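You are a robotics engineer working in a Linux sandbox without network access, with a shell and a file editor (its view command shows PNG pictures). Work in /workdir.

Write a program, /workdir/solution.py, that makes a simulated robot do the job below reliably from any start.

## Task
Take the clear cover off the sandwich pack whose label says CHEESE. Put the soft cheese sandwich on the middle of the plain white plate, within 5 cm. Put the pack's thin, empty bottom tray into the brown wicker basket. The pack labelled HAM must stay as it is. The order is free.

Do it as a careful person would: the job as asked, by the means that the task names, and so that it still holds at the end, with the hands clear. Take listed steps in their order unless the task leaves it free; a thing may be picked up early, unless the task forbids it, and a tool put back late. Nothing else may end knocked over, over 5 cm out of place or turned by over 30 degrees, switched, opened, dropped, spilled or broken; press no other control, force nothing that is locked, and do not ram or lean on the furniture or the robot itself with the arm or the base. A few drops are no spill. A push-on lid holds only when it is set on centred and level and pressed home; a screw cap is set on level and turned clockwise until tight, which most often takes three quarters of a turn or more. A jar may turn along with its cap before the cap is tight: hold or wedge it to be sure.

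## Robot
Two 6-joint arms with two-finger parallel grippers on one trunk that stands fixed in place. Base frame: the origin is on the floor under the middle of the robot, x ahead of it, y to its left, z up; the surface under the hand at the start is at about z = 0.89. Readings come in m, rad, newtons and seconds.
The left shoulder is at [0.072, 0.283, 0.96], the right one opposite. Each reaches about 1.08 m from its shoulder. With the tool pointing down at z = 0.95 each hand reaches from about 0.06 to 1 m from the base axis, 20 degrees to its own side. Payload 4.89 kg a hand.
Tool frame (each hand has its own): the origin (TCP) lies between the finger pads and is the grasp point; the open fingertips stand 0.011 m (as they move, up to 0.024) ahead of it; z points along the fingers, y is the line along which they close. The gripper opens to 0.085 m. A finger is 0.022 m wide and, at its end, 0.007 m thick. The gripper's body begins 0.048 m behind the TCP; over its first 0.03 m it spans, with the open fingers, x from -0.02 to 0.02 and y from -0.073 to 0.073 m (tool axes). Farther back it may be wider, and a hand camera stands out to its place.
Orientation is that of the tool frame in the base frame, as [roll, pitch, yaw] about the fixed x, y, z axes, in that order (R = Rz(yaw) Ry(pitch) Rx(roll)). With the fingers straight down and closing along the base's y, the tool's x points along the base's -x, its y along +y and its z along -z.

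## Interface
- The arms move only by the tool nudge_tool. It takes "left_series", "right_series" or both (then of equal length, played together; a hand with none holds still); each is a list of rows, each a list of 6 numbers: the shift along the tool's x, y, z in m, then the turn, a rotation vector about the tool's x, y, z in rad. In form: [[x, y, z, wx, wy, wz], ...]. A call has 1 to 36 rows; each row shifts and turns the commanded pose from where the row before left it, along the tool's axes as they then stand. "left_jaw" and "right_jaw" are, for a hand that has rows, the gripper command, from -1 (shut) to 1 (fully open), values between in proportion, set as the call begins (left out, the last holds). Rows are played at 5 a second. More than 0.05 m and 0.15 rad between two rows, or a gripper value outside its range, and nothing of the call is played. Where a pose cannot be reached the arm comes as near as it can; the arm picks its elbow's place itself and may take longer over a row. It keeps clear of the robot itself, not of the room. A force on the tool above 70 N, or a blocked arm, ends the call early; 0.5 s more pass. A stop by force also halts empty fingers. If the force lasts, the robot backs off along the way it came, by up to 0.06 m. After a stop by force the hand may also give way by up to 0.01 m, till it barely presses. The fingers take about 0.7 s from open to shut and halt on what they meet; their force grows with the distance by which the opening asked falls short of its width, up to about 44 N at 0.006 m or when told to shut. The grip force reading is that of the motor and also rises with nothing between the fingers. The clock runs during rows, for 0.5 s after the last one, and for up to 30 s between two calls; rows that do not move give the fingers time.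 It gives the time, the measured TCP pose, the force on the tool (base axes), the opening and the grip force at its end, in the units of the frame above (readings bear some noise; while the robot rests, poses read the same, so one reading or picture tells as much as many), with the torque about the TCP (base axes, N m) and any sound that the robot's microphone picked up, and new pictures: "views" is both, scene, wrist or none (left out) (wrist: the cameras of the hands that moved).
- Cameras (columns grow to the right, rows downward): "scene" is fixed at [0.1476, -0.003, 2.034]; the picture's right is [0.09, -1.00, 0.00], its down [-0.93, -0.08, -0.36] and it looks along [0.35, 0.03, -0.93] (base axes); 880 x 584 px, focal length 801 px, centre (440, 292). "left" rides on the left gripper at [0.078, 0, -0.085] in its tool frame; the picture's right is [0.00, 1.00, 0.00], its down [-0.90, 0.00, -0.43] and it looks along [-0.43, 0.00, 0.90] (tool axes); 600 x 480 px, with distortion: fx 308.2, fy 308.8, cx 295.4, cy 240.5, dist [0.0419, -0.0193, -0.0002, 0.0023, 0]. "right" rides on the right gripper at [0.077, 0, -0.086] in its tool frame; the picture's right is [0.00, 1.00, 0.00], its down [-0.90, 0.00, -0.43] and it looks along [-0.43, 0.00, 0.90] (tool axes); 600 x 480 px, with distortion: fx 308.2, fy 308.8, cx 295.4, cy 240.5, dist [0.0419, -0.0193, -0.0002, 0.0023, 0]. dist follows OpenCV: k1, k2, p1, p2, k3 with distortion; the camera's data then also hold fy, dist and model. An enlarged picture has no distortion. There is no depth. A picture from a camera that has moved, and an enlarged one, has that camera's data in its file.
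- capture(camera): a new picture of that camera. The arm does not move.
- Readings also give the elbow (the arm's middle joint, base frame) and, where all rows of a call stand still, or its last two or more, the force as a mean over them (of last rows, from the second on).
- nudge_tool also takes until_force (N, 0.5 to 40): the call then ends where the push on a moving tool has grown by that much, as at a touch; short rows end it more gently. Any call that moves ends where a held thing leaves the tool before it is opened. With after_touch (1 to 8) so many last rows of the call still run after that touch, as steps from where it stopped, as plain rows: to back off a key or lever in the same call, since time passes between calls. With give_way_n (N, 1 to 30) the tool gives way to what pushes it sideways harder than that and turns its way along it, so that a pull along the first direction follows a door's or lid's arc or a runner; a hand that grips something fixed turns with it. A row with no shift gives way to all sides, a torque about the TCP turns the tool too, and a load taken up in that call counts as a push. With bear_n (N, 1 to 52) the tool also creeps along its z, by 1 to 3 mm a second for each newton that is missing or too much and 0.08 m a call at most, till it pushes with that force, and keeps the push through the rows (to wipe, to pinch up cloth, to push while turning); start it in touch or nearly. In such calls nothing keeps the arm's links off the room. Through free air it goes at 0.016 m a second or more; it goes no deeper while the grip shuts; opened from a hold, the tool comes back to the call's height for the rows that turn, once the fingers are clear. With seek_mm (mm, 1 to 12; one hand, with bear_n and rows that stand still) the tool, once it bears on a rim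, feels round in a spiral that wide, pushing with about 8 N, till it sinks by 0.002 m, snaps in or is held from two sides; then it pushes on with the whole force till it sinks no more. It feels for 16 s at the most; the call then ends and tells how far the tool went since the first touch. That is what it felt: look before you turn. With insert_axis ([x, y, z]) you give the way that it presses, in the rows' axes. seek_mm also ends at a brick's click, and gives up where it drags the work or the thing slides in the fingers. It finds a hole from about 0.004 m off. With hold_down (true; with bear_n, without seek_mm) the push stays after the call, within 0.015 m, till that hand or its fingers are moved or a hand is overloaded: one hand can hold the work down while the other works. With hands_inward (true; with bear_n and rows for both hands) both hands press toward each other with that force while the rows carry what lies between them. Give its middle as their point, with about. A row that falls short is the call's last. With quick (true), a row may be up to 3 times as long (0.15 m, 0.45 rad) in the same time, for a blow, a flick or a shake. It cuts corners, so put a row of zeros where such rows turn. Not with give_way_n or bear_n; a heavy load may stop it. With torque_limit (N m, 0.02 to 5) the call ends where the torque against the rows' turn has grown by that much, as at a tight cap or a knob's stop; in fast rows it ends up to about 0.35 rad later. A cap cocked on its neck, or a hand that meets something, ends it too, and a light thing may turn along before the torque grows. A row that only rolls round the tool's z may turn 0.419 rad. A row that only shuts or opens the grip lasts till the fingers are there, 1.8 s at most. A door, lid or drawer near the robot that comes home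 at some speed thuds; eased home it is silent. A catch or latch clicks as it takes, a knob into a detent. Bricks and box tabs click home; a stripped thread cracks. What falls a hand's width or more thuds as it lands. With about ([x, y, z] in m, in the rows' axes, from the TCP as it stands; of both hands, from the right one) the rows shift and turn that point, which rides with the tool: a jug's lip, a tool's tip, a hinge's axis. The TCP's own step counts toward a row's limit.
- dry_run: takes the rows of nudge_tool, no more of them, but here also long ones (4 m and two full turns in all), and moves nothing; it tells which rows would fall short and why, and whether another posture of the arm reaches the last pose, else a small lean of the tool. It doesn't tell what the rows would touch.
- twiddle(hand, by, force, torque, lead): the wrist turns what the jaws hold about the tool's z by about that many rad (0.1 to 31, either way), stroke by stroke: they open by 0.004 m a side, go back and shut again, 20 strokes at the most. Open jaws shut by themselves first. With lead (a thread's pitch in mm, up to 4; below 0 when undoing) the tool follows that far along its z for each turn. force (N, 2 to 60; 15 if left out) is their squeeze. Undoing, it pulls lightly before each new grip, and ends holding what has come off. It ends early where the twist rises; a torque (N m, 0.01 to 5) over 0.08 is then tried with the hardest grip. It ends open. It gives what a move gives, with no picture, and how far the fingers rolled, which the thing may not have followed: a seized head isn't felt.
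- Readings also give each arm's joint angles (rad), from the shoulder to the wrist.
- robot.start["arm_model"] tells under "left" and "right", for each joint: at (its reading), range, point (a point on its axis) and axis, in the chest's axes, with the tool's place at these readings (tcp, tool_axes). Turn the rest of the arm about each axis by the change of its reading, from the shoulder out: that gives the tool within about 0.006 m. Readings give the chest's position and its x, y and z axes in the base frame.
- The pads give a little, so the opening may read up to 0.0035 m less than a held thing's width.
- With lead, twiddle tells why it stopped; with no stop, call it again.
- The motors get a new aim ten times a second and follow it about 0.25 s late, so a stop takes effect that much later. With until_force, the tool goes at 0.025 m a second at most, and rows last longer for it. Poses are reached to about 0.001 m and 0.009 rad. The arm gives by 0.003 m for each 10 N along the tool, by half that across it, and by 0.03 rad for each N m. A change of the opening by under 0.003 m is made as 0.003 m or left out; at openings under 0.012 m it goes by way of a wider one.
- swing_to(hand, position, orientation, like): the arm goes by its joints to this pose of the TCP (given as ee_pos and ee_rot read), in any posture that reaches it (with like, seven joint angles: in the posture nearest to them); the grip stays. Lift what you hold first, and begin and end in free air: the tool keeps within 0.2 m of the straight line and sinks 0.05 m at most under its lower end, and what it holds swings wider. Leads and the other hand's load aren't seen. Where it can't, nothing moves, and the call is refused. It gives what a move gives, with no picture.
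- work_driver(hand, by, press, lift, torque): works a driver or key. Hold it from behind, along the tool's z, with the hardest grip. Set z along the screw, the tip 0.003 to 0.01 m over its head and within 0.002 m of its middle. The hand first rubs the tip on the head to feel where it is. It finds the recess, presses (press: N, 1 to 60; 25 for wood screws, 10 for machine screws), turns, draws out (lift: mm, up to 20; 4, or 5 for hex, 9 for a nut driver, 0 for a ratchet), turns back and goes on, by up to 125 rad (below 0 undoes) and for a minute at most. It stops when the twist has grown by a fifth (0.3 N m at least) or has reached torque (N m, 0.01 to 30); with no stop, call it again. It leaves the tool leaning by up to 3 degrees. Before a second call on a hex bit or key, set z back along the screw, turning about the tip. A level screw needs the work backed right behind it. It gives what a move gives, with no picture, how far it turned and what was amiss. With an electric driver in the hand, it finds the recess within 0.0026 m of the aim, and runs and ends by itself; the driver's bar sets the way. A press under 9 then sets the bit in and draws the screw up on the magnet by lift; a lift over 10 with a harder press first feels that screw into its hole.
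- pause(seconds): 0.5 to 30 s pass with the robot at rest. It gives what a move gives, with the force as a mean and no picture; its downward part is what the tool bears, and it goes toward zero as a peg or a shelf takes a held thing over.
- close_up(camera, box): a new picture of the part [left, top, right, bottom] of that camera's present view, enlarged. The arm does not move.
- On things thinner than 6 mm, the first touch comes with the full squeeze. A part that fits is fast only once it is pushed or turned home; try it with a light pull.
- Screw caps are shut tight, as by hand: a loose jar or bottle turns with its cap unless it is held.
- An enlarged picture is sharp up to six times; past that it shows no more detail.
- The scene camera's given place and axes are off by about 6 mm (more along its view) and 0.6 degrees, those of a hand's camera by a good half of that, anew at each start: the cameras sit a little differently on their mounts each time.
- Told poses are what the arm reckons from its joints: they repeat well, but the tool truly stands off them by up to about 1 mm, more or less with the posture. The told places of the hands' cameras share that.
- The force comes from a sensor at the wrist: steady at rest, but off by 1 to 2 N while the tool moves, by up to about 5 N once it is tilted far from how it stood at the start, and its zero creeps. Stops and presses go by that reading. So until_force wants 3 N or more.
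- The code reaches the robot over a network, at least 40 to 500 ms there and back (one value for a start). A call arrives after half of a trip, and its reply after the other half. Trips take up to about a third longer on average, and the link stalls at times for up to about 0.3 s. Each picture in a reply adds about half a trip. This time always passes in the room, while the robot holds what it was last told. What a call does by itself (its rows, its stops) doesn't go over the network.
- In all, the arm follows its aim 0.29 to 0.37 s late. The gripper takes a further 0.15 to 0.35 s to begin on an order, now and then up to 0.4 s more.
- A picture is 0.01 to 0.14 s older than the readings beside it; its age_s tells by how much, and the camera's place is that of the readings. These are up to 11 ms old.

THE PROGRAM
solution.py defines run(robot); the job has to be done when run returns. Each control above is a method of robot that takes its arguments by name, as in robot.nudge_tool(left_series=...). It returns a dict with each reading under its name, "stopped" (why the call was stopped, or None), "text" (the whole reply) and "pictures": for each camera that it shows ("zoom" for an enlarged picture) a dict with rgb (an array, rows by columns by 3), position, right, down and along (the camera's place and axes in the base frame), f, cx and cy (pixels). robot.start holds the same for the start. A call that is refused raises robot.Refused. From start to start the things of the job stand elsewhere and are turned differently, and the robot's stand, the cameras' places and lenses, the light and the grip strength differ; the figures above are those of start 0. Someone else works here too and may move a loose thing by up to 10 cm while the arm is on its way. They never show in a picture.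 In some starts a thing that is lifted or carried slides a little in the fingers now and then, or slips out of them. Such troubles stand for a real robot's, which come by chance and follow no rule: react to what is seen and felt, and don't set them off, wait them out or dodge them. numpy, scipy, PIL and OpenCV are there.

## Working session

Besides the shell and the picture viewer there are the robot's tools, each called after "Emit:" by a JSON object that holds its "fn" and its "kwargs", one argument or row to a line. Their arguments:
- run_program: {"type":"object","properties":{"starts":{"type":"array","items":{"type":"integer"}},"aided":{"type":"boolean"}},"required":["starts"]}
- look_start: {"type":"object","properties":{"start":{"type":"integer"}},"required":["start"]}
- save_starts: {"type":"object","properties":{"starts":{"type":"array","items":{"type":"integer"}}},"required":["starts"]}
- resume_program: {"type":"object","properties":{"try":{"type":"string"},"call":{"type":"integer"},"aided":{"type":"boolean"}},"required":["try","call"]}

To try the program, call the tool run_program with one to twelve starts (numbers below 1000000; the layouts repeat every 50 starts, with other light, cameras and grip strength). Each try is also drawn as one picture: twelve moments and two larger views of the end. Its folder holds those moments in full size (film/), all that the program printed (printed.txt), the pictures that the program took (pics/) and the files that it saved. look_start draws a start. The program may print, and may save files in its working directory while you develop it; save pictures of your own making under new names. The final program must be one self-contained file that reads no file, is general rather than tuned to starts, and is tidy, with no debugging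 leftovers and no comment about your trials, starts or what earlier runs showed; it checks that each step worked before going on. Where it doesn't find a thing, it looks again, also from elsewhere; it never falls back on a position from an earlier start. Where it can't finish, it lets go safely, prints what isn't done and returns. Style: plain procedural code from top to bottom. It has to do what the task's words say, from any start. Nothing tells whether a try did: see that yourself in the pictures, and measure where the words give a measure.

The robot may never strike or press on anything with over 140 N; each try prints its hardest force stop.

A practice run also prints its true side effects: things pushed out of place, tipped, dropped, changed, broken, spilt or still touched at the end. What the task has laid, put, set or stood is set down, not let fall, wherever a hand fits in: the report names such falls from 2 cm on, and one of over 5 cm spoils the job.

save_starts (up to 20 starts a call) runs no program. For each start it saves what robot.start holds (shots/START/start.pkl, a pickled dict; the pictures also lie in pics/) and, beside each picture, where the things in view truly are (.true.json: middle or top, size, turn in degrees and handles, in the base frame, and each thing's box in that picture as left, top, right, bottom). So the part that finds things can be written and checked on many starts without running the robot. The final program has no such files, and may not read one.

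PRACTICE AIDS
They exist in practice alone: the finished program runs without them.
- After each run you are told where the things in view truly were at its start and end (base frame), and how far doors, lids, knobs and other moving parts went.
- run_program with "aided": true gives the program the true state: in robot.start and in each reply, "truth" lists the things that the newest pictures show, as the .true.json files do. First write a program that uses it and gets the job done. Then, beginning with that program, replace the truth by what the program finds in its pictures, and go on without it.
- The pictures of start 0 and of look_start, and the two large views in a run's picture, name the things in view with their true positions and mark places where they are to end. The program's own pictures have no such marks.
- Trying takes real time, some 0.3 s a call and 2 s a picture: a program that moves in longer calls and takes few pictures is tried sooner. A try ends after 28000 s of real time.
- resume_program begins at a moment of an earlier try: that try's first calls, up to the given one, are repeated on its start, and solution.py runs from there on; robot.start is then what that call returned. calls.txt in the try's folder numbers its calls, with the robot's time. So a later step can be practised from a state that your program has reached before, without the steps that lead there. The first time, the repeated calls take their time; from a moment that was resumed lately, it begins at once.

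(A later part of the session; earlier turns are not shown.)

View /workdir/pics/a.png

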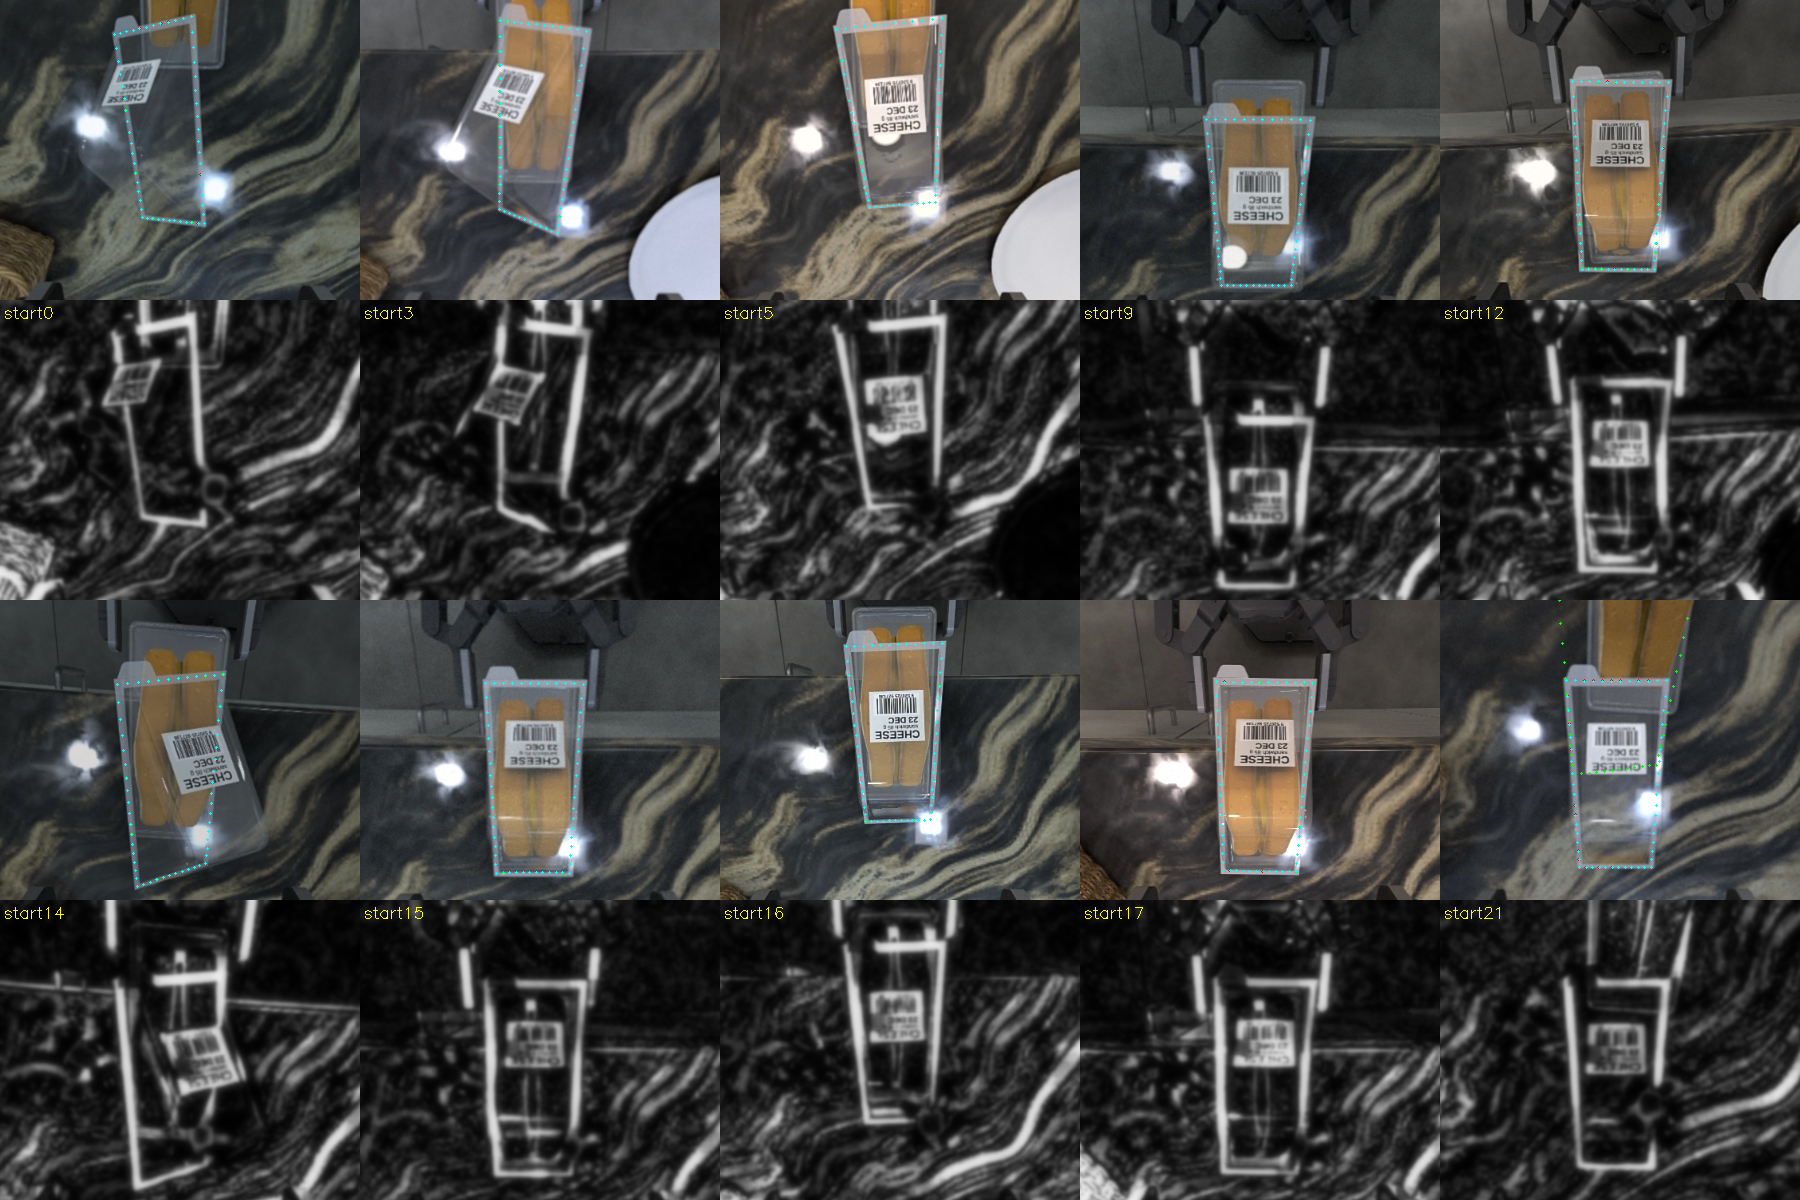

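```bash
cd /workdir; ls; wc -l prog.py; sed -n 1,330p prog.py
```

```text
__pycache__
a.out
b.out
bang.sh
col.py
data.py
dev.py
ds.py
ds2.py
e1.py
e10.py
e11.py
e2.py
e3.py
e4.py
e5.py
e6.py
e7.py
e8.py
e9.py
kin.py
lib.py
mk.sh
mk2.sh
mkd.sh
per.py
pics
prog.py
prog_v038.py
runs
sheet.py
shots
showlog.py
solution.py
start0
t1.py
t10.py
t11.py
t12.py
t13.py
t14.py
t15.py
t16.py
t17.py
t2.py
t3.py
t4.py
t5.py
t6.py
t7.py
t8.out
t8.py
t9.py
truth.py
vis.py
x1.py
x2.py
x3.py
x4.py
x5.py
xdrop.py
934 prog.py
"""Opens the CHEESE pack, puts the sandwich on the white plate and the empty tray into the wicker basket.

The cover is snapped onto a tray that is too flat to be held from above. So the pack is first set with one end
over the counter's edge, where the right hand takes the tray from the front while the left lifts the cover off.

A pose of a thing is (x, y, yaw in degrees, lift above where it would stand on the counter).
"""
from types import SimpleNamespace

import cv2
import numpy as np
from scipy.optimize import minimize
from scipy.spatial.transform import Rotation

TOP = 0.89            # height of the counter
CLEAR = TOP + 0.15    # from this height on, a hand passes over the things of the job
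OPEN = 0.085
OVERHANG = 0.048      # how far the tray's end sticks out over the edge while the cover is taken off
SHOULDER = {'left': np.array([0.06, 0.42, 0.96]), 'right': np.array([0.06, -0.42, 0.96])}
REST = {'left': (0.38, 0.48, 0), 'right': (0.38, -0.48, 0)}
OTHER = {'left': 'right', 'right': 'left'}
LOOKOUTS = {'left': [(0.50, 0.15, 0), (0.50, 0.35, 0), (0.45, 0.0, -20), (0.58, 0.20, 0)],
            'right': [(0.50, -0.15, 0), (0.55, -0.35, 0), (0.42, -0.05, 20), (0.62, -0.20, 0)]}
LEVEL_POSTURE = [0.56, -0.24, 0.0, 2.13, 0.32, -1.87, 0.0]
DOWN_POSTURE = [0.4, 0.0, 0.0, 1.5, 1.5, 1.57, 0.4]
MIDDLE = np.array([0.64, -0.02])
SWING_POINT = np.array([0.45, -0.12, 1.15])


# ------------------------------------------------------------------ shapes

def heading(yaw):
    return np.array([np.cos(np.radians(yaw)), np.sin(np.radians(yaw))])


def nearest_yaw(yaw, to=0.0):
    """Of the two opposite headings of a line, the one nearer to the given heading."""
    return (yaw - to + 90) % 180 - 90 + to


def apart(a, b):
    return float(np.hypot(a[0] - b[0], a[1] - b[1]))


def same_pose(a, b, shift=0.004, turn=3):
    return apart(a, b) < shift and abs(nearest_yaw(a[2] - b[2])) < turn


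def ahead(at, distance):
    return at + np.r_[heading(at[2]) * distance, 0, 0]


def place(points, at):
    """Points of a thing's own frame, in the base frame."""
    c, s = heading(at[2])
    out = np.array(points, float)
    out[..., :2] = out[..., :2] @ np.array([[c, s], [-s, c]]) + np.asarray(at[:2])
    out[..., 2:] += at[3]
    return out


def box_outline(length, width, corner, z, tab=0):
    """Rows of x, y, z and the inward normal along the sides of a level rectangle, but for where a pull tab may be."""
    rows = []
    for side in (-1, 1):
        rows += [(x, side * width / 2, z, 0, -side) for x in np.linspace(-1, 1, 18) * (length / 2 - corner)]
        rows += [(side * length / 2, y, z, -side, 0) for y in np.linspace(side, -side, 12)[tab:] * (width / 2 - corner)]
    return np.array(rows)


def round_outline(radius, z):
    rays = np.array([heading(angle) for angle in range(0, 360, 6)])
    return np.c_[rays * radius, np.full(len(rays), z), -rays]


# Each kind of thing: its footprint (half length, half width, rounding), the hand's height for looking at it,
# the picture layer that its outline shows in, and for those that are picked up, the grip's height and width.
COVER = SimpleNamespace(name='cover', size=(0.088, 0.038, 0), view=TOP + 0.18, grip=TOP + 0.053, width=0.066,
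                        outline=box_outline(0.168, 0.076, 0.003, TOP + 0.001, tab=4), layer='pale', step=0.002,
                        contrast=0.15, good=0.68)
TRAY = SimpleNamespace(name='tray', size=(0.081, 0.035, 0), view=TOP + 0.16, grip=TOP + 0.0175, width=0.070,
                       outline=box_outline(0.162, 0.070, 0.008, TOP + 0.008), layer='pale', step=0.002,
                       contrast=0.12, good=0.72)
BASKET = SimpleNamespace(name='basket', size=(0.110, 0.069, 0.025), view=TOP + 0.26,
                         outline=box_outline(0.270, 0.188, 0.025, TOP + 0.091), layer='warm', step=0.003,
                         contrast=0.15, good=0.78)
PLATE = SimpleNamespace(name='plate', size=(0, 0, 0.1), view=TOP + 0.20, outline=round_outline(0.099, TOP + 0.019),
                        layer='light', step=0.003, contrast=0.3, good=0.62)
SANDWICH = SimpleNamespace(name='sandwich', size=(0.063, 0.026, 0), view=TOP + 0.16, grip=TOP + 0.035, good=0.78)
BREAD = [(side * x, z) for side in (-1, 1) for x, z in ((0.063, 0.0), (0.063, 0.006), (0.008, 0.056))]
STANDING = np.array([(x, y, TOP + z) for x, z in BREAD for y in (-0.0245, 0.0245)])
HAND = [complex(x, y) for x in (-0.02, 0.02) for y in (-0.073, 0, 0.073)]    # the open hand, seen from above
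TRAY_HEIGHT = 0.009
PLATE_FLOOR = 0.0115
BASKET_FLOOR = 0.007


# ------------------------------------------------------------------ pictures

def camera_axes(pic):
    return np.array([pic['right'], pic['down'], pic['along']], float).T


def picture(job, camera, reply):
    """A camera's picture with its colour cast and mounting offset taken out, and the layers that things show in."""
    pic = reply['pictures'][camera]
    logs = np.log(cv2.GaussianBlur(pic['rgb'].astype(np.float32), (0, 0), 0.8) + 6)
    red, green, blue = np.moveaxis(logs, 2, 0)
    if camera not in job.cast:
        job.cast[camera] = [float(np.percentile(colour - blue, 30)) for colour in (red, green)]
    warm, yellow = red - blue - job.cast[camera][0], green - blue - job.cast[camera][1]
    return dict(pic, position=pic['position'] + camera_axes(pic) @ job.mount[camera],
                gap=job.now.get(camera + '_finger_gap'), light=green, warm=warm,
                brown=np.minimum(warm, 2.2 * yellow), pale=blue - 1.2 * warm)


def project(pic, points):
    """Pixels of base-frame points, and whether each is in view and not behind the fingers."""
    rel = (np.asarray(points, float) - pic['position']) @ camera_axes(pic)
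    depth = np.maximum(rel[..., 2], 1e-3)
    x, y = rel[..., 0] / depth, rel[..., 1] / depth
    seen = depth > 0.01
    if pic['gap'] is not None:
        between = (np.abs(x) < pic['gap'] / 0.25 - 0.035) & (y < 0.62)
        beside = (np.abs(x) > pic['gap'] / 0.25 + 0.04 + 1.1 * y) & (y < 0.36)
        seen &= (y < 0.11) | between | beside
    if 'dist' in pic:
        k1, k2, p1, p2, k3 = pic['dist']
        r = np.minimum(x * x + y * y, 2.5)
        gain = 1 + r * (k1 + r * (k2 + r * k3))
        x, y = (x * gain + 2 * p1 * x * y + p2 * (r + 2 * x * x),
                y * gain + 2 * p2 * x * y + p1 * (r + 2 * y * y))
    u, v = pic['cx'] + pic['f'] * x, pic['cy'] + pic.get('fy', pic['f']) * y
    rows, cols = pic['rgb'].shape[:2]
    seen &= (u > 2) & (u < cols - 3) & (v > 2) & (v < rows - 3)
    return np.stack([u, v], -1).astype(np.float32), seen


def sample(pic, layer, points):
    """A layer's values at a table of base-frame points, and which of them are in view."""
    pixels, seen = project(pic, points)
    return cv2.remap(pic[layer], pixels, None, cv2.INTER_LINEAR, borderMode=cv2.BORDER_REPLICATE), seen


def level_grid(centre, z, cells, step):
    """A square table of points at height z; rows run along x, columns along y."""
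    ticks = np.arange(-cells, cells + 1) * step
    x, y = np.meshgrid(centre[0] + ticks, centre[1] + ticks, indexing='ij')
    return np.dstack([x, y, np.full_like(x, z)])


def settle(cost, start, scale):
    """The numbers near start with the least cost; scale is the size of a first step in each."""
    n = len(start)
    found = minimize(lambda change: cost(start + change * scale) + 0.02 * change @ change, np.zeros(n),
                     method='Nelder-Mead',
                     options=dict(initial_simplex=np.r_[np.zeros((1, n)), np.eye(n)], xatol=0.03, fatol=0.01))
    return start + found.x * scale


def across_outline(pic, kind, at, depths):
    """The kind's layer at these depths inside each point of its outline, and which points are in view."""
    inward = np.c_[kind.outline[:, 3:], np.zeros(len(kind.outline))]
    values, seen = sample(pic, kind.layer, place([kind.outline[:, :3] + depth * inward for depth in depths], at))
    return values, seen.all(0)


def rises(pic, kind, at):
    """How much the kind's layer rises across each seen point of its outline (1: a clear edge)."""
    values, seen = across_outline(pic, kind, at, kind.step * np.array([1.2, 0.6, -0.6, -1.2]))
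    return (values[:2] - values[2:]).mean(0)[seen] / kind.contrast


def misfit(pic, kind, at):
    return -np.tanh(rises(pic, kind, at) / 3).sum()


def fit_outline(pic, kind, guess):
    """The pose near the guess that fits best, how well the seen part fits (up to 1), and the share that is seen."""
    at = settle(lambda at: misfit(pic, kind, at), np.array(guess, float),
                np.array([kind.step, kind.step, 0 if kind is PLATE else 1, 2 * kind.step]))
    rise = rises(pic, kind, at)
    return at, np.tanh(rise).sum() / max(len(rise), 1), len(rise) / len(kind.outline)


def rough_outline(pic, kind, centre, reach, coarse, skip):
    """Of every heading and every place within reach of the centre, the one where edges follow the outline best."""
    step = kind.step * coarse
    near = int(reach / step)
    far = near + int(np.hypot(*kind.outline[:, :2].T).max() / step) + 2
    grid = level_grid(centre, kind.outline[0, 2] + centre[3], far, step)
    image, seen = sample(pic, kind.layer, grid)
    if skip is not None:
        seen &= distance_to(COVER, skip, grid) > 0.004
    gx, gy = np.gradient(cv2.GaussianBlur(image, (0, 0), 1.0))
    scale = seen / np.sqrt(gx * gx + gy * gy + (0.2 * kind.contrast) ** 2)
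    gx, gy = gx * scale, gy * scale
    best, guess = -np.inf, None
    for yaw in [0] if kind is PLATE else range(-90, 90, 3):
        cells = np.rint(place(kind.outline[:, :2], (0, 0, yaw, 0)) / step).astype(int) + far - near
        total = np.zeros((2 * near + 1, 2 * near + 1), np.float32)
        for (i, j), (nx, ny) in zip(cells, place(kind.outline[:, 3:], (0, 0, yaw, 0)).tolist()):
            window = np.s_[i:i + 2 * near + 1, j:j + 2 * near + 1]
            match = gx[window] * nx + gy[window] * ny
            total += match * match * match
        if total.max() > best:
            cell = np.array(np.unravel_index(total.argmax(), total.shape))
            best, guess = total.max(), np.r_[centre[:2] + (cell - near) * step, yaw, centre[3]]
    return guess


def scan_outline(pic, kind, centre, reach, coarse=1.0, skip=None):
    """Like fit_outline, for a thing that is only known to be within reach of the centre and at about its height."""
    starts = [rough_outline(pic, kind, centre + (0, 0, 0, lift), reach, coarse, skip) for lift in (0, -0.009, 0.009)]
    return min((fit_outline(pic, kind, start) for start in starts), key=lambda found: misfit(pic, kind, found[0]))


def brown_patches(pic, grid, level):
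    """The brown or orange patches on a level grid, as masks, and which of its points are in view."""
    brown, seen = sample(pic, 'brown', grid)
    mask = ((cv2.GaussianBlur(brown, (0, 0), 1.0) > level) & seen).astype(np.uint8)
    mask = cv2.morphologyEx(mask, cv2.MORPH_OPEN, np.ones((3, 3), np.uint8))
    count, labels = cv2.connectedComponents(cv2.morphologyEx(mask, cv2.MORPH_CLOSE, np.ones((5, 5), np.uint8)))
    return [labels == k for k in range(1, count)], seen


def fit_sandwich(pic, centre, reach):
    """The pose at which a sandwich covers an orange patch best, and their overlap (up to 1)."""
    step, z, eye = 0.0015, TOP + 0.03, pic['position']
    grid = level_grid(centre, z, int((reach + 0.08) / step), step)
    patches, seen = brown_patches(pic, grid, 0.5)

    def overlap(at, patch):
        rays = place(STANDING, np.r_[at, centre[3]]) - eye
        shadow = (eye[:2] + rays[:, :2] * (z - eye[2]) / rays[:, 2:] - grid[0, 0, :2]) / step
        hull = cv2.convexHull(np.int32(shadow[:, ::-1] * 16))
        mask = (cv2.fillConvexPoly(np.zeros(patch.shape, np.uint8), hull, 1, shift=4) > 0) & seen
        hidden = max(0.7 * cv2.contourArea(hull) / 16 ** 2 - np.count_nonzero(mask), 0)
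        return np.count_nonzero(mask & patch) / (np.count_nonzero(mask | patch) + hidden)

    found = [(centre, 0.0)]
    for patch in patches:
        if 0.002 < patch.sum() * step ** 2 < 0.02:
            starts = [np.r_[grid[patch][:, :2].mean(0), yaw] for yaw in range(-90, 90, 10)] + [centre[:3]]
            at = settle(lambda at: -100 * overlap(at, patch), max(starts, key=lambda at: overlap(at, patch)),
                        np.array([0.004, 0.004, 4]))
            found.append((np.r_[at, centre[3]], overlap(at, patch)))
    return max(found, key=lambda fit: fit[1] - apart(fit[0], centre))


def has_flange(pic, at):
    """Whether the outline at this pose is the cover's whitish band rather than the tray's evenly clear face."""
    values, seen = across_outline(pic, TRAY, at, (0.001, 0.002, 0.003, 0.008, 0.010))
    return seen.any() and np.median((values[:3].max(0) - values[3:].mean(0))[seen]) > 0.3


def is_plain(pic, at):
    """Whether the plate at this pose has one colour all round, but for what the sandwich may hide."""
    warm, seen = across_outline(pic, SimpleNamespace(outline=PLATE.outline, layer='warm'), at, (0.009, 0.016, 0.024))
    return seen.any() and np.mean(np.abs(warm[:, seen] - np.median(warm[:, seen])) < 0.12) > 0.69


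def spot(pic, kind, centre, reach, coarse=1.0):
    """The pose of the thing of this kind within reach of the centre, or None."""
    if kind is SANDWICH:
        at, fit = fit_sandwich(pic, centre, reach)
        return at if fit > kind.good else None
    at, fit, seen = scan_outline(pic, kind, centre, reach, coarse)
    if kind is TRAY and has_flange(pic, at):
        at, fit, seen = scan_outline(pic, kind, centre, reach, coarse, skip=at)
    if fit < kind.good or seen < 0.35 or abs(at[3] - centre[3]) > 0.035 or (kind is PLATE and not is_plain(pic, at)):
        return None
    return at


def sightings(pic, kind, centre, reach):
    """Rough poses near the centre at which a picture from afar may show a thing of this kind, the nearest first."""
    lift = TRAY_HEIGHT if kind is COVER else 0.0
    centre = np.r_[centre[:2], 0, lift]
    found = []
    if kind in (BASKET, SANDWICH, COVER):
        step = 0.004
        grid = level_grid(centre, TOP + 0.05, int((reach + 0.15) / step), step)
        least, most = (0.012, 0.08) if kind is BASKET else (0.0006, 0.012)
        found = [np.r_[grid[patch][:, :2].mean(0), 0, lift] for patch in brown_patches(pic, grid, 0.42)[0]
                 if least < patch.sum() * step ** 2 < most]
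    if kind is COVER:
        fits = [scan_outline(pic, kind, at, 0.07, coarse=1.5) for at in found]
        found = [at for at, fit, seen in fits if fit * seen > 0.55]
    if kind in (PLATE, TRAY, COVER):
        found.append(spot(pic, kind, centre, reach, coarse=2 if kind is PLATE else 1.25))
    found = [np.r_[at[:3], lift] for at in found if at is not None and apart(at, centre) < reach and 0.3 < at[0] < 1.05]
    return sorted(found, key=lambda at: apart(at, centre))


def read_label(pic, at):
    """The word that heads the label of the pack at this pose, or None."""
    step = 0.0004
    down, across = np.meshgrid(np.arange(0.025, 0.075, step), np.arange(0.03, -0.03, -step), indexing='ij')
    slope = np.dstack([-0.70 * down, across, TOP + 0.080 - 0.71 * down])
    ends = [sample(pic, 'rgb', place(slope, at + (0, 0, turn, 0)))[0][..., 2] for turn in (0, 180)]
    scores = {None: 0.68}
    for word, width in (('CHEESE', 84), ('HAM', 52)):
        ink = cv2.putText(np.zeros((80, 400), np.uint8), word, (10, 60), cv2.FONT_HERSHEY_SIMPLEX, 2, 255, 8)
        x, y, w, h = cv2.boundingRect(ink)
        ink = cv2.resize(ink[y:y + h, x:x + w], (width, 16), interpolation=cv2.INTER_AREA)
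        ink = cv2.GaussianBlur(np.pad(ink, ((4, 2), ((94 - width) // 2,) * 2)), (0, 0), 1.3)
        scores[word] = max(cv2.matchTemplate(end, 255 - ink, cv2.TM_CCOEFF_NORMED).max() for end in ends)
    return max(scores, key=scores.get)


def spot_edge(pic):
    """The x at which the plain floor gives way to the veined counter top, or None."""
    grid = level_grid(pic['position'], TOP, 150, 0.0015)
    warm, seen = sample(pic, 'warm', grid)
    warm = cv2.GaussianBlur(warm, (0, 0), 1.5)
    count = seen.sum(1)
    veins = (np.minimum(np.abs(warm - cv2.blur(warm, (41, 1))), 0.06) * seen).sum(1) / np.maximum(count, 1)
    row = max((i for i in range(12, len(veins) - 24) if count[i - 12] > 100),
              key=lambda i: veins[i:i + 24].mean() - veins[i - 12:i].mean(), default=None)
    if row is None or veins[row:row + 24].mean() < 2 * veins[row - 12:row].mean():
        return None
    gx, gy = np.gradient(cv2.GaussianBlur(sample(pic, 'light', grid)[0], (0, 0), 1.0))
    line = (gx * gx / (gx * gx + gy * gy + 0.015 ** 2) * seen).sum(1)
    return grid[row - 4 + np.argmax(line[row - 4:row + 5]), 0, 0]


def shows_tray_inside(pic, basket):
    """Whether a tray-sized pale patch lies within the basket's rim while the rim itself is bare."""
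    step = 0.002
```

```bash
cd /workdir; sed -n 330,660p prog.py
```

```text
    step = 0.002
    grid = level_grid(basket, BASKET.outline[0, 2], 85, step)
    warm, seen = sample(pic, 'warm', grid)
    depth = -distance_to(BASKET, basket, grid)
    rim = seen & (depth > 0.004) & (depth < 0.010)
    pale = cv2.GaussianBlur(warm, (0, 0), 1.5) < 0.55 * np.median(warm[rim])
    return np.sum(pale & seen & (depth > 0.012)) * step ** 2 > 0.002 and pale[rim].mean() < 0.04


# ------------------------------------------------------------------ room on the counter

def distance_to(kind, at, points):
    """How far points lie outside a thing's footprint (below 0: inside)."""
    local = (points[..., 0] - at[0] + 1j * (points[..., 1] - at[1])) * np.exp(-1j * np.radians(at[2]))
    x, y = np.abs(local.real) - kind.size[0], np.abs(local.imag) - kind.size[1]
    return np.hypot(np.maximum(x, 0), np.maximum(y, 0)) + np.minimum(np.maximum(x, y), 0) - kind.size[2]


def lack_of_room(job, body, poses, others, margin):
    """By how much a body (its points as x + iy) at each of these poses is nearer to the others than the margin."""
    points = poses[..., :1] + 1j * poses[..., 1:2] + np.exp(1j * np.radians(poses[..., 2:3])) * np.array(body)
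    points = np.stack([points.real, points.imag], -1)
    return sum(np.maximum(margin - distance_to(other, job.at[other.name], points).min(-1), 0) for other in others)


def crowding(job, kind, poses, others):
    """By how much a gripped thing at each of these poses lacks room from the others and from the edge."""
    body = [complex(x * kind.size[0], y * kind.size[1]) for x in (-1, -0.5, 0, 0.5, 1) for y in (-1, 0, 1)]
    return lack_of_room(job, body + HAND, poses, others, 0.022) + np.maximum(job.edge + 0.025 - poses[..., 0], 0)


def out_of_reach(hand, poses):
    return np.maximum(np.hypot(poses[..., 0] - SHOULDER[hand][0], poses[..., 1] - SHOULDER[hand][1]) - 0.85, 0)


def poses_around(at, reach, step):
    grid = level_grid(at, at[2], int(reach / step), step).reshape(-1, 3)
    return np.c_[grid, np.zeros(len(grid))]


def via_point(job, hand, kind, start, goal, others):
    """The pose by way of which a thing goes low over the counter from start to goal, short and with room."""
    vias = poses_around((start + goal) / 2, 0.2, 0.02)
    shares = np.linspace(0, 1, 12)[:, None, None]
    cost = 10 * out_of_reach(hand, vias)
    for end in (start, goal):
        length = np.hypot(*(vias - end)[:, :2].T)
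        cost += length * (1 + 0.2 * length + 200 * crowding(job, kind, end + shares * (vias - end), others).mean(0))
    return vias[np.argmin(cost)]


# ------------------------------------------------------------------ moving

def tool_pose(job, hand):
    return np.array(job.now[hand + '_ee_pos']), Rotation.from_euler('xyz', job.now[hand + '_ee_rot'])


def upright(yaw):
    """The tool pointing down, with its camera looking along this heading."""
    return Rotation.from_euler('yz', [180, yaw], degrees=True)


def level(yaw):
    """The tool pointing along this heading, with its camera on top."""
    return Rotation.from_euler('yz', [270, yaw + 180], degrees=True)


def above(hand, at, z):
    """The tool's pose over a thing: upright, or leaning outward as far as the arm's reach asks."""
    position = np.array([at[0], at[1], z])
    out = position - SHOULDER[hand]
    axis = np.array([out[1], -out[0], 0]) / np.hypot(*out[:2])
    for lean in np.radians(np.arange(40)):
        rotation = Rotation.from_rotvec(axis * lean) * upright(at[2])
        wrist = out - rotation.apply([0, 0, 0.242])
        span = np.sqrt(max(wrist[:2] @ wrist[:2] - 0.127 ** 2, 0))
        if np.hypot(span - 0.1 * np.cos(lean), wrist[2] - 0.1 * np.sin(lean)) < 0.80:
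            break
    return position, rotation


def move(job, hand, poses, pace=0.04, **options):
    """Takes the tool through the poses in straight lines; tells whether it got there without a stop."""
    position, rotation = tool_pose(job, hand)
    rows = []
    for goal, goal_rotation in poses:
        turn = (rotation.inv() * goal_rotation).as_rotvec()
        count = int(max(np.linalg.norm(goal - position) / pace, np.linalg.norm(turn) / 0.14)) + 1
        for _ in range(count):
            rows.append(np.r_[rotation.inv().apply(goal - position) / count, turn / count].tolist())
            rotation = rotation * Rotation.from_rotvec(turn / count)
        position = goal
    if 'views' in options:
        rows.append([0.0] * 6)
    for first in range(0, len(rows), 36):
        job.now = job.robot.nudge_tool(**{hand + '_series': rows[first:first + 36]}, **options)
        if job.now['stopped']:
            return False
    return np.linalg.norm(tool_pose(job, hand)[0] - position) < 0.008


def set_jaws(job, hand, opening, wait=1):
    job.now = job.robot.nudge_tool(**{hand + '_series': [[0.0] * 6] * wait, hand + '_jaw': opening / OPEN * 2 - 1})


def holds(job, hand):
    return job.now[hand + '_grasp_force'] > 1.2 and 'left the tool' not in (job.now['stopped'] or '')


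def under_hand(job, hand, lift=0.0):
    position, rotation = tool_pose(job, hand)
    back = rotation.apply([1, 0, 0])
    return np.array([position[0], position[1], np.degrees(np.arctan2(-back[1], -back[0])), lift])


def travel(job, hand, at, z, **options):
    """Takes the hand over a place, rising clear of the things on the counter first."""
    low = tool_pose(job, hand)[0][2] < CLEAR - 0.005
    rise = [above(hand, under_hand(job, hand), CLEAR)] if low else []
    return move(job, hand, rise + [above(hand, at, z)], **options)


def rest(job, hand):
    travel(job, hand, REST[hand], TOP + 0.26)


def view_from(job, hand, at, z):
    travel(job, hand, at, z, views='wrist')
    return picture(job, hand, job.now)


def lower(job, hand, at, z, slack, pace=0.005, **options):
    """Lowers the tool till it touches or is at z; tells whether it came within slack of z."""
    for _ in range(2):
        move(job, hand, [above(hand, at, z)], pace, until_force=3.5, **options)
        if tool_pose(job, hand)[0][2] < z + slack:
            return True
        if 'left the tool' in (job.now['stopped'] or ''):
            break
    return False


# ------------------------------------------------------------------ finding things

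def close_in(job, hand, kind, guess):
    """Looks at a thing from above till two looks agree. Returns its pose, or None."""
    misses = 0
    for _ in range(7):
        guess = np.r_[guess[:2], nearest_yaw(guess[2], 0.2 * under_hand(job, hand)[2]), guess[3]]
        back = 0.035 if kind is BASKET else 0.0
        job.view = view_from(job, hand, ahead(guess, -back), kind.view + 0.05 * misses * (kind is not BASKET))
        at = spot(job.view, kind, guess, 0.14 + 0.04 * misses)
        if at is None:
            misses += 1
            if misses > 1:
                break
        elif same_pose(at, guess):
            return np.r_[at[:2], nearest_yaw(at[2], guess[2]), at[3]]
        else:
            guess = np.r_[at[:3], guess[3]]
    return None


def overviews(job, hand):
    """Pictures of the counter from ever new places."""
    yield from job.first_views
    for lookout in LOOKOUTS[hand]:
        yield view_from(job, hand, lookout, TOP + 0.27)
        yield picture(job, 'scene', job.robot.capture(camera='scene'))


def guesses(job, hand, kind):
    """Places where a thing may be: where it was last, then wherever it is sighted round there or, at first, anywhere."""
    last = job.at.get(kind.name)
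    if last is not None:
        yield last
    for pic in overviews(job, hand):
        for at in sightings(pic, kind, MIDDLE, 0.6) if last is None else sightings(pic, kind, last, 0.3):
            if out_of_reach(hand, at) < 0.15 and apart(at, job.now[OTHER[hand] + '_ee_pos']) > 0.2:
                yield at


def locate(job, hand, kind):
    """Finds a thing, notes its pose and leaves the hand above it. Returns the pose, or None."""
    for guess in guesses(job, hand, kind):
        at = close_in(job, hand, kind, guess)
        if at is not None:
            job.at[kind.name] = np.r_[at[:3], guess[3]]
            return at
    print(f'The {kind.name} is nowhere to be seen.')
    return None


def note_moved(job, pic):
    """Updates the plate's and the basket's poses where a picture shows that they have been moved."""
    for kind in (PLATE, BASKET):
        _, fit, seen = fit_outline(pic, kind, job.at[kind.name])
        at = spot(pic, kind, job.at[kind.name], 0.11) if fit < 0.6 or seen < 0.2 else None
        if at is not None:
            job.at[kind.name] = np.r_[at[:3], 0]


def calibrate(job, hand, kind, at, lift):
    """Finds how the hand's camera sits on its mount, from two turned views of a thing of known height."""
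    rows, seen_at = [], []
    for turn in (-50, 50):
        pic = view_from(job, hand, (at[0], at[1], at[2] + turn), kind.view)
        found = spot(pic, kind, at, 0.03)
        if found is None:
            return False
        rows.append(np.c_[np.eye(3)[:, :2], -camera_axes(pic)])
        seen_at += [found[0], found[1], found[3] - lift]
    solved, left_over = np.linalg.lstsq(np.vstack(rows), seen_at, rcond=None)[:2]
    still = spot(view_from(job, hand, at, kind.view), kind, at, 0.03)
    if still is None or apart(still, at) > 0.003 or left_over[0] > 0.004 ** 2:
        return False
    job.mount[hand] += solved[2:]
    return True


def find_cheese_pack(job):
    """Reads the labels of the packs, the nearest first. Returns the hand that is over the CHEESE pack, or None."""
    others = []
    for hand in ('right', 'left'):
        for guess in guesses(job, hand, COVER):
            if all(apart(guess, other) > 0.07 for other in others):
                at = close_in(job, hand, COVER, guess)
                word = None if at is None else read_label(job.view, at)
                if word == 'CHEESE':
                    job.at['cover'] = np.r_[at[:3], TRAY_HEIGHT]
                    return hand
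                if word is not None:
                    others.append(at)
        rest(job, hand)
    print('No pack labelled CHEESE is to be seen.')
    return None


def find_edge(job):
    """The x of the counter's front edge, measured with the camera right over it, or None."""
    for x, y in ((0.45, -0.14), (0.38, -0.20), (0.52, -0.08), (0.32, -0.14)):
        rough = spot_edge(view_from(job, 'right', (x, y, 0), TOP + 0.26))
        if rough is not None:
            edge = spot_edge(view_from(job, 'right', (rough + 0.088, y, 0), CLEAR))
            if edge is not None and abs(edge - rough) < 0.03:
                return edge
    print("The counter's edge is not to be seen.")
    return None


def survey(job):
    """Finds the things of the job and the counter's edge, and calibrates both hand cameras on the way."""
    job.first_views = [picture(job, camera, job.now) for camera in ('scene', 'right', 'left')]
    rest(job, 'left')
    hand = find_cheese_pack(job)
    if hand is None:
        return False
    if hand == 'left':
        rest(job, 'left')
    for _ in range(3):
        at = locate(job, 'right', COVER)
        if at is None or calibrate(job, 'right', COVER, at, TRAY_HEIGHT):
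            break
    job.edge = find_edge(job)
    if job.edge is None or locate(job, 'right', BASKET) is None:
        return False
    rest(job, 'right')
    for _ in range(3):
        at = locate(job, 'left', PLATE)
        if at is None or calibrate(job, 'left', PLATE, at, 0.0):
            break
    rest(job, 'left')
    job.first_views = []
    job.home = job.at['cover']
    return 'plate' in job.at


# ------------------------------------------------------------------ picking up and setting down

def still_there(job, hand, kind, at):
    """Whether the hand's newest picture shows the thing at this pose."""
    pic = picture(job, hand, job.now)
    found, fit = (fit_sandwich(pic, at, 0.03) if kind is SANDWICH else fit_outline(pic, kind, at))[:2]
    slack = 2 if kind is SANDWICH else 1
    return fit > kind.good - 0.1 and same_pose(found, at, 0.008 * slack, 5 * slack)


def squeeze_gently(job, hand):
    """Closes the fingers in small steps till they hold a soft thing, well short of denting it."""
    for opening in np.arange(0.056, 0.03, -0.0032):
        set_jaws(job, hand, opening, wait=2)
        if job.now[hand + '_grasp_force'] > 2.8:
            return True
    return False


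def grasp(job, hand, kind, at, back=0.0, deeper=0.0):
    """Grips a thing that lies under the hand, this far behind its middle; tells whether the hand holds it."""
    hold, z = ahead(at, -back), kind.grip + at[3]
    near = z + (0.048 if kind is COVER else 0.04)
    ready = move(job, hand, [above(hand, hold, near)], 0.03, views='wrist') and still_there(job, hand, kind, at)
    if ready and kind is COVER:
        ready = lower(job, hand, hold, z, 0.004)
    elif ready:
        ready = lower(job, hand, hold, z - deeper, deeper + 0.003, views='wrist') and still_there(job, hand, kind, at)
    if not ready:
        return False
    if kind is SANDWICH:
        gripped = squeeze_gently(job, hand)
    else:
        set_jaws(job, hand, kind.width - 0.006)
        gripped = abs(job.now[hand + '_finger_gap'] - kind.width) < 0.003 and holds(job, hand)
    if not gripped:
        set_jaws(job, hand, OPEN)
    return gripped


def carry(job, hand, stops, **options):
    """Carries the held thing through (pose, height) stops; tells whether the hand still holds it."""
    move(job, hand, [above(hand, at, z) for at, z in stops], 0.035, **options)
    return holds(job, hand)


def release(job, hand, kind, lift=0.0, opening=OPEN):
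    """Opens the hand, notes where the thing should now be, and rises clear of it."""
    job.at[kind.name] = under_hand(job, hand, lift)
    set_jaws(job, hand, opening)
    move(job, hand, [above(hand, job.at[kind.name], max(CLEAR, tool_pose(job, hand)[0][2]))], 0.025)
    if opening < OPEN:
        set_jaws(job, hand, OPEN)
```

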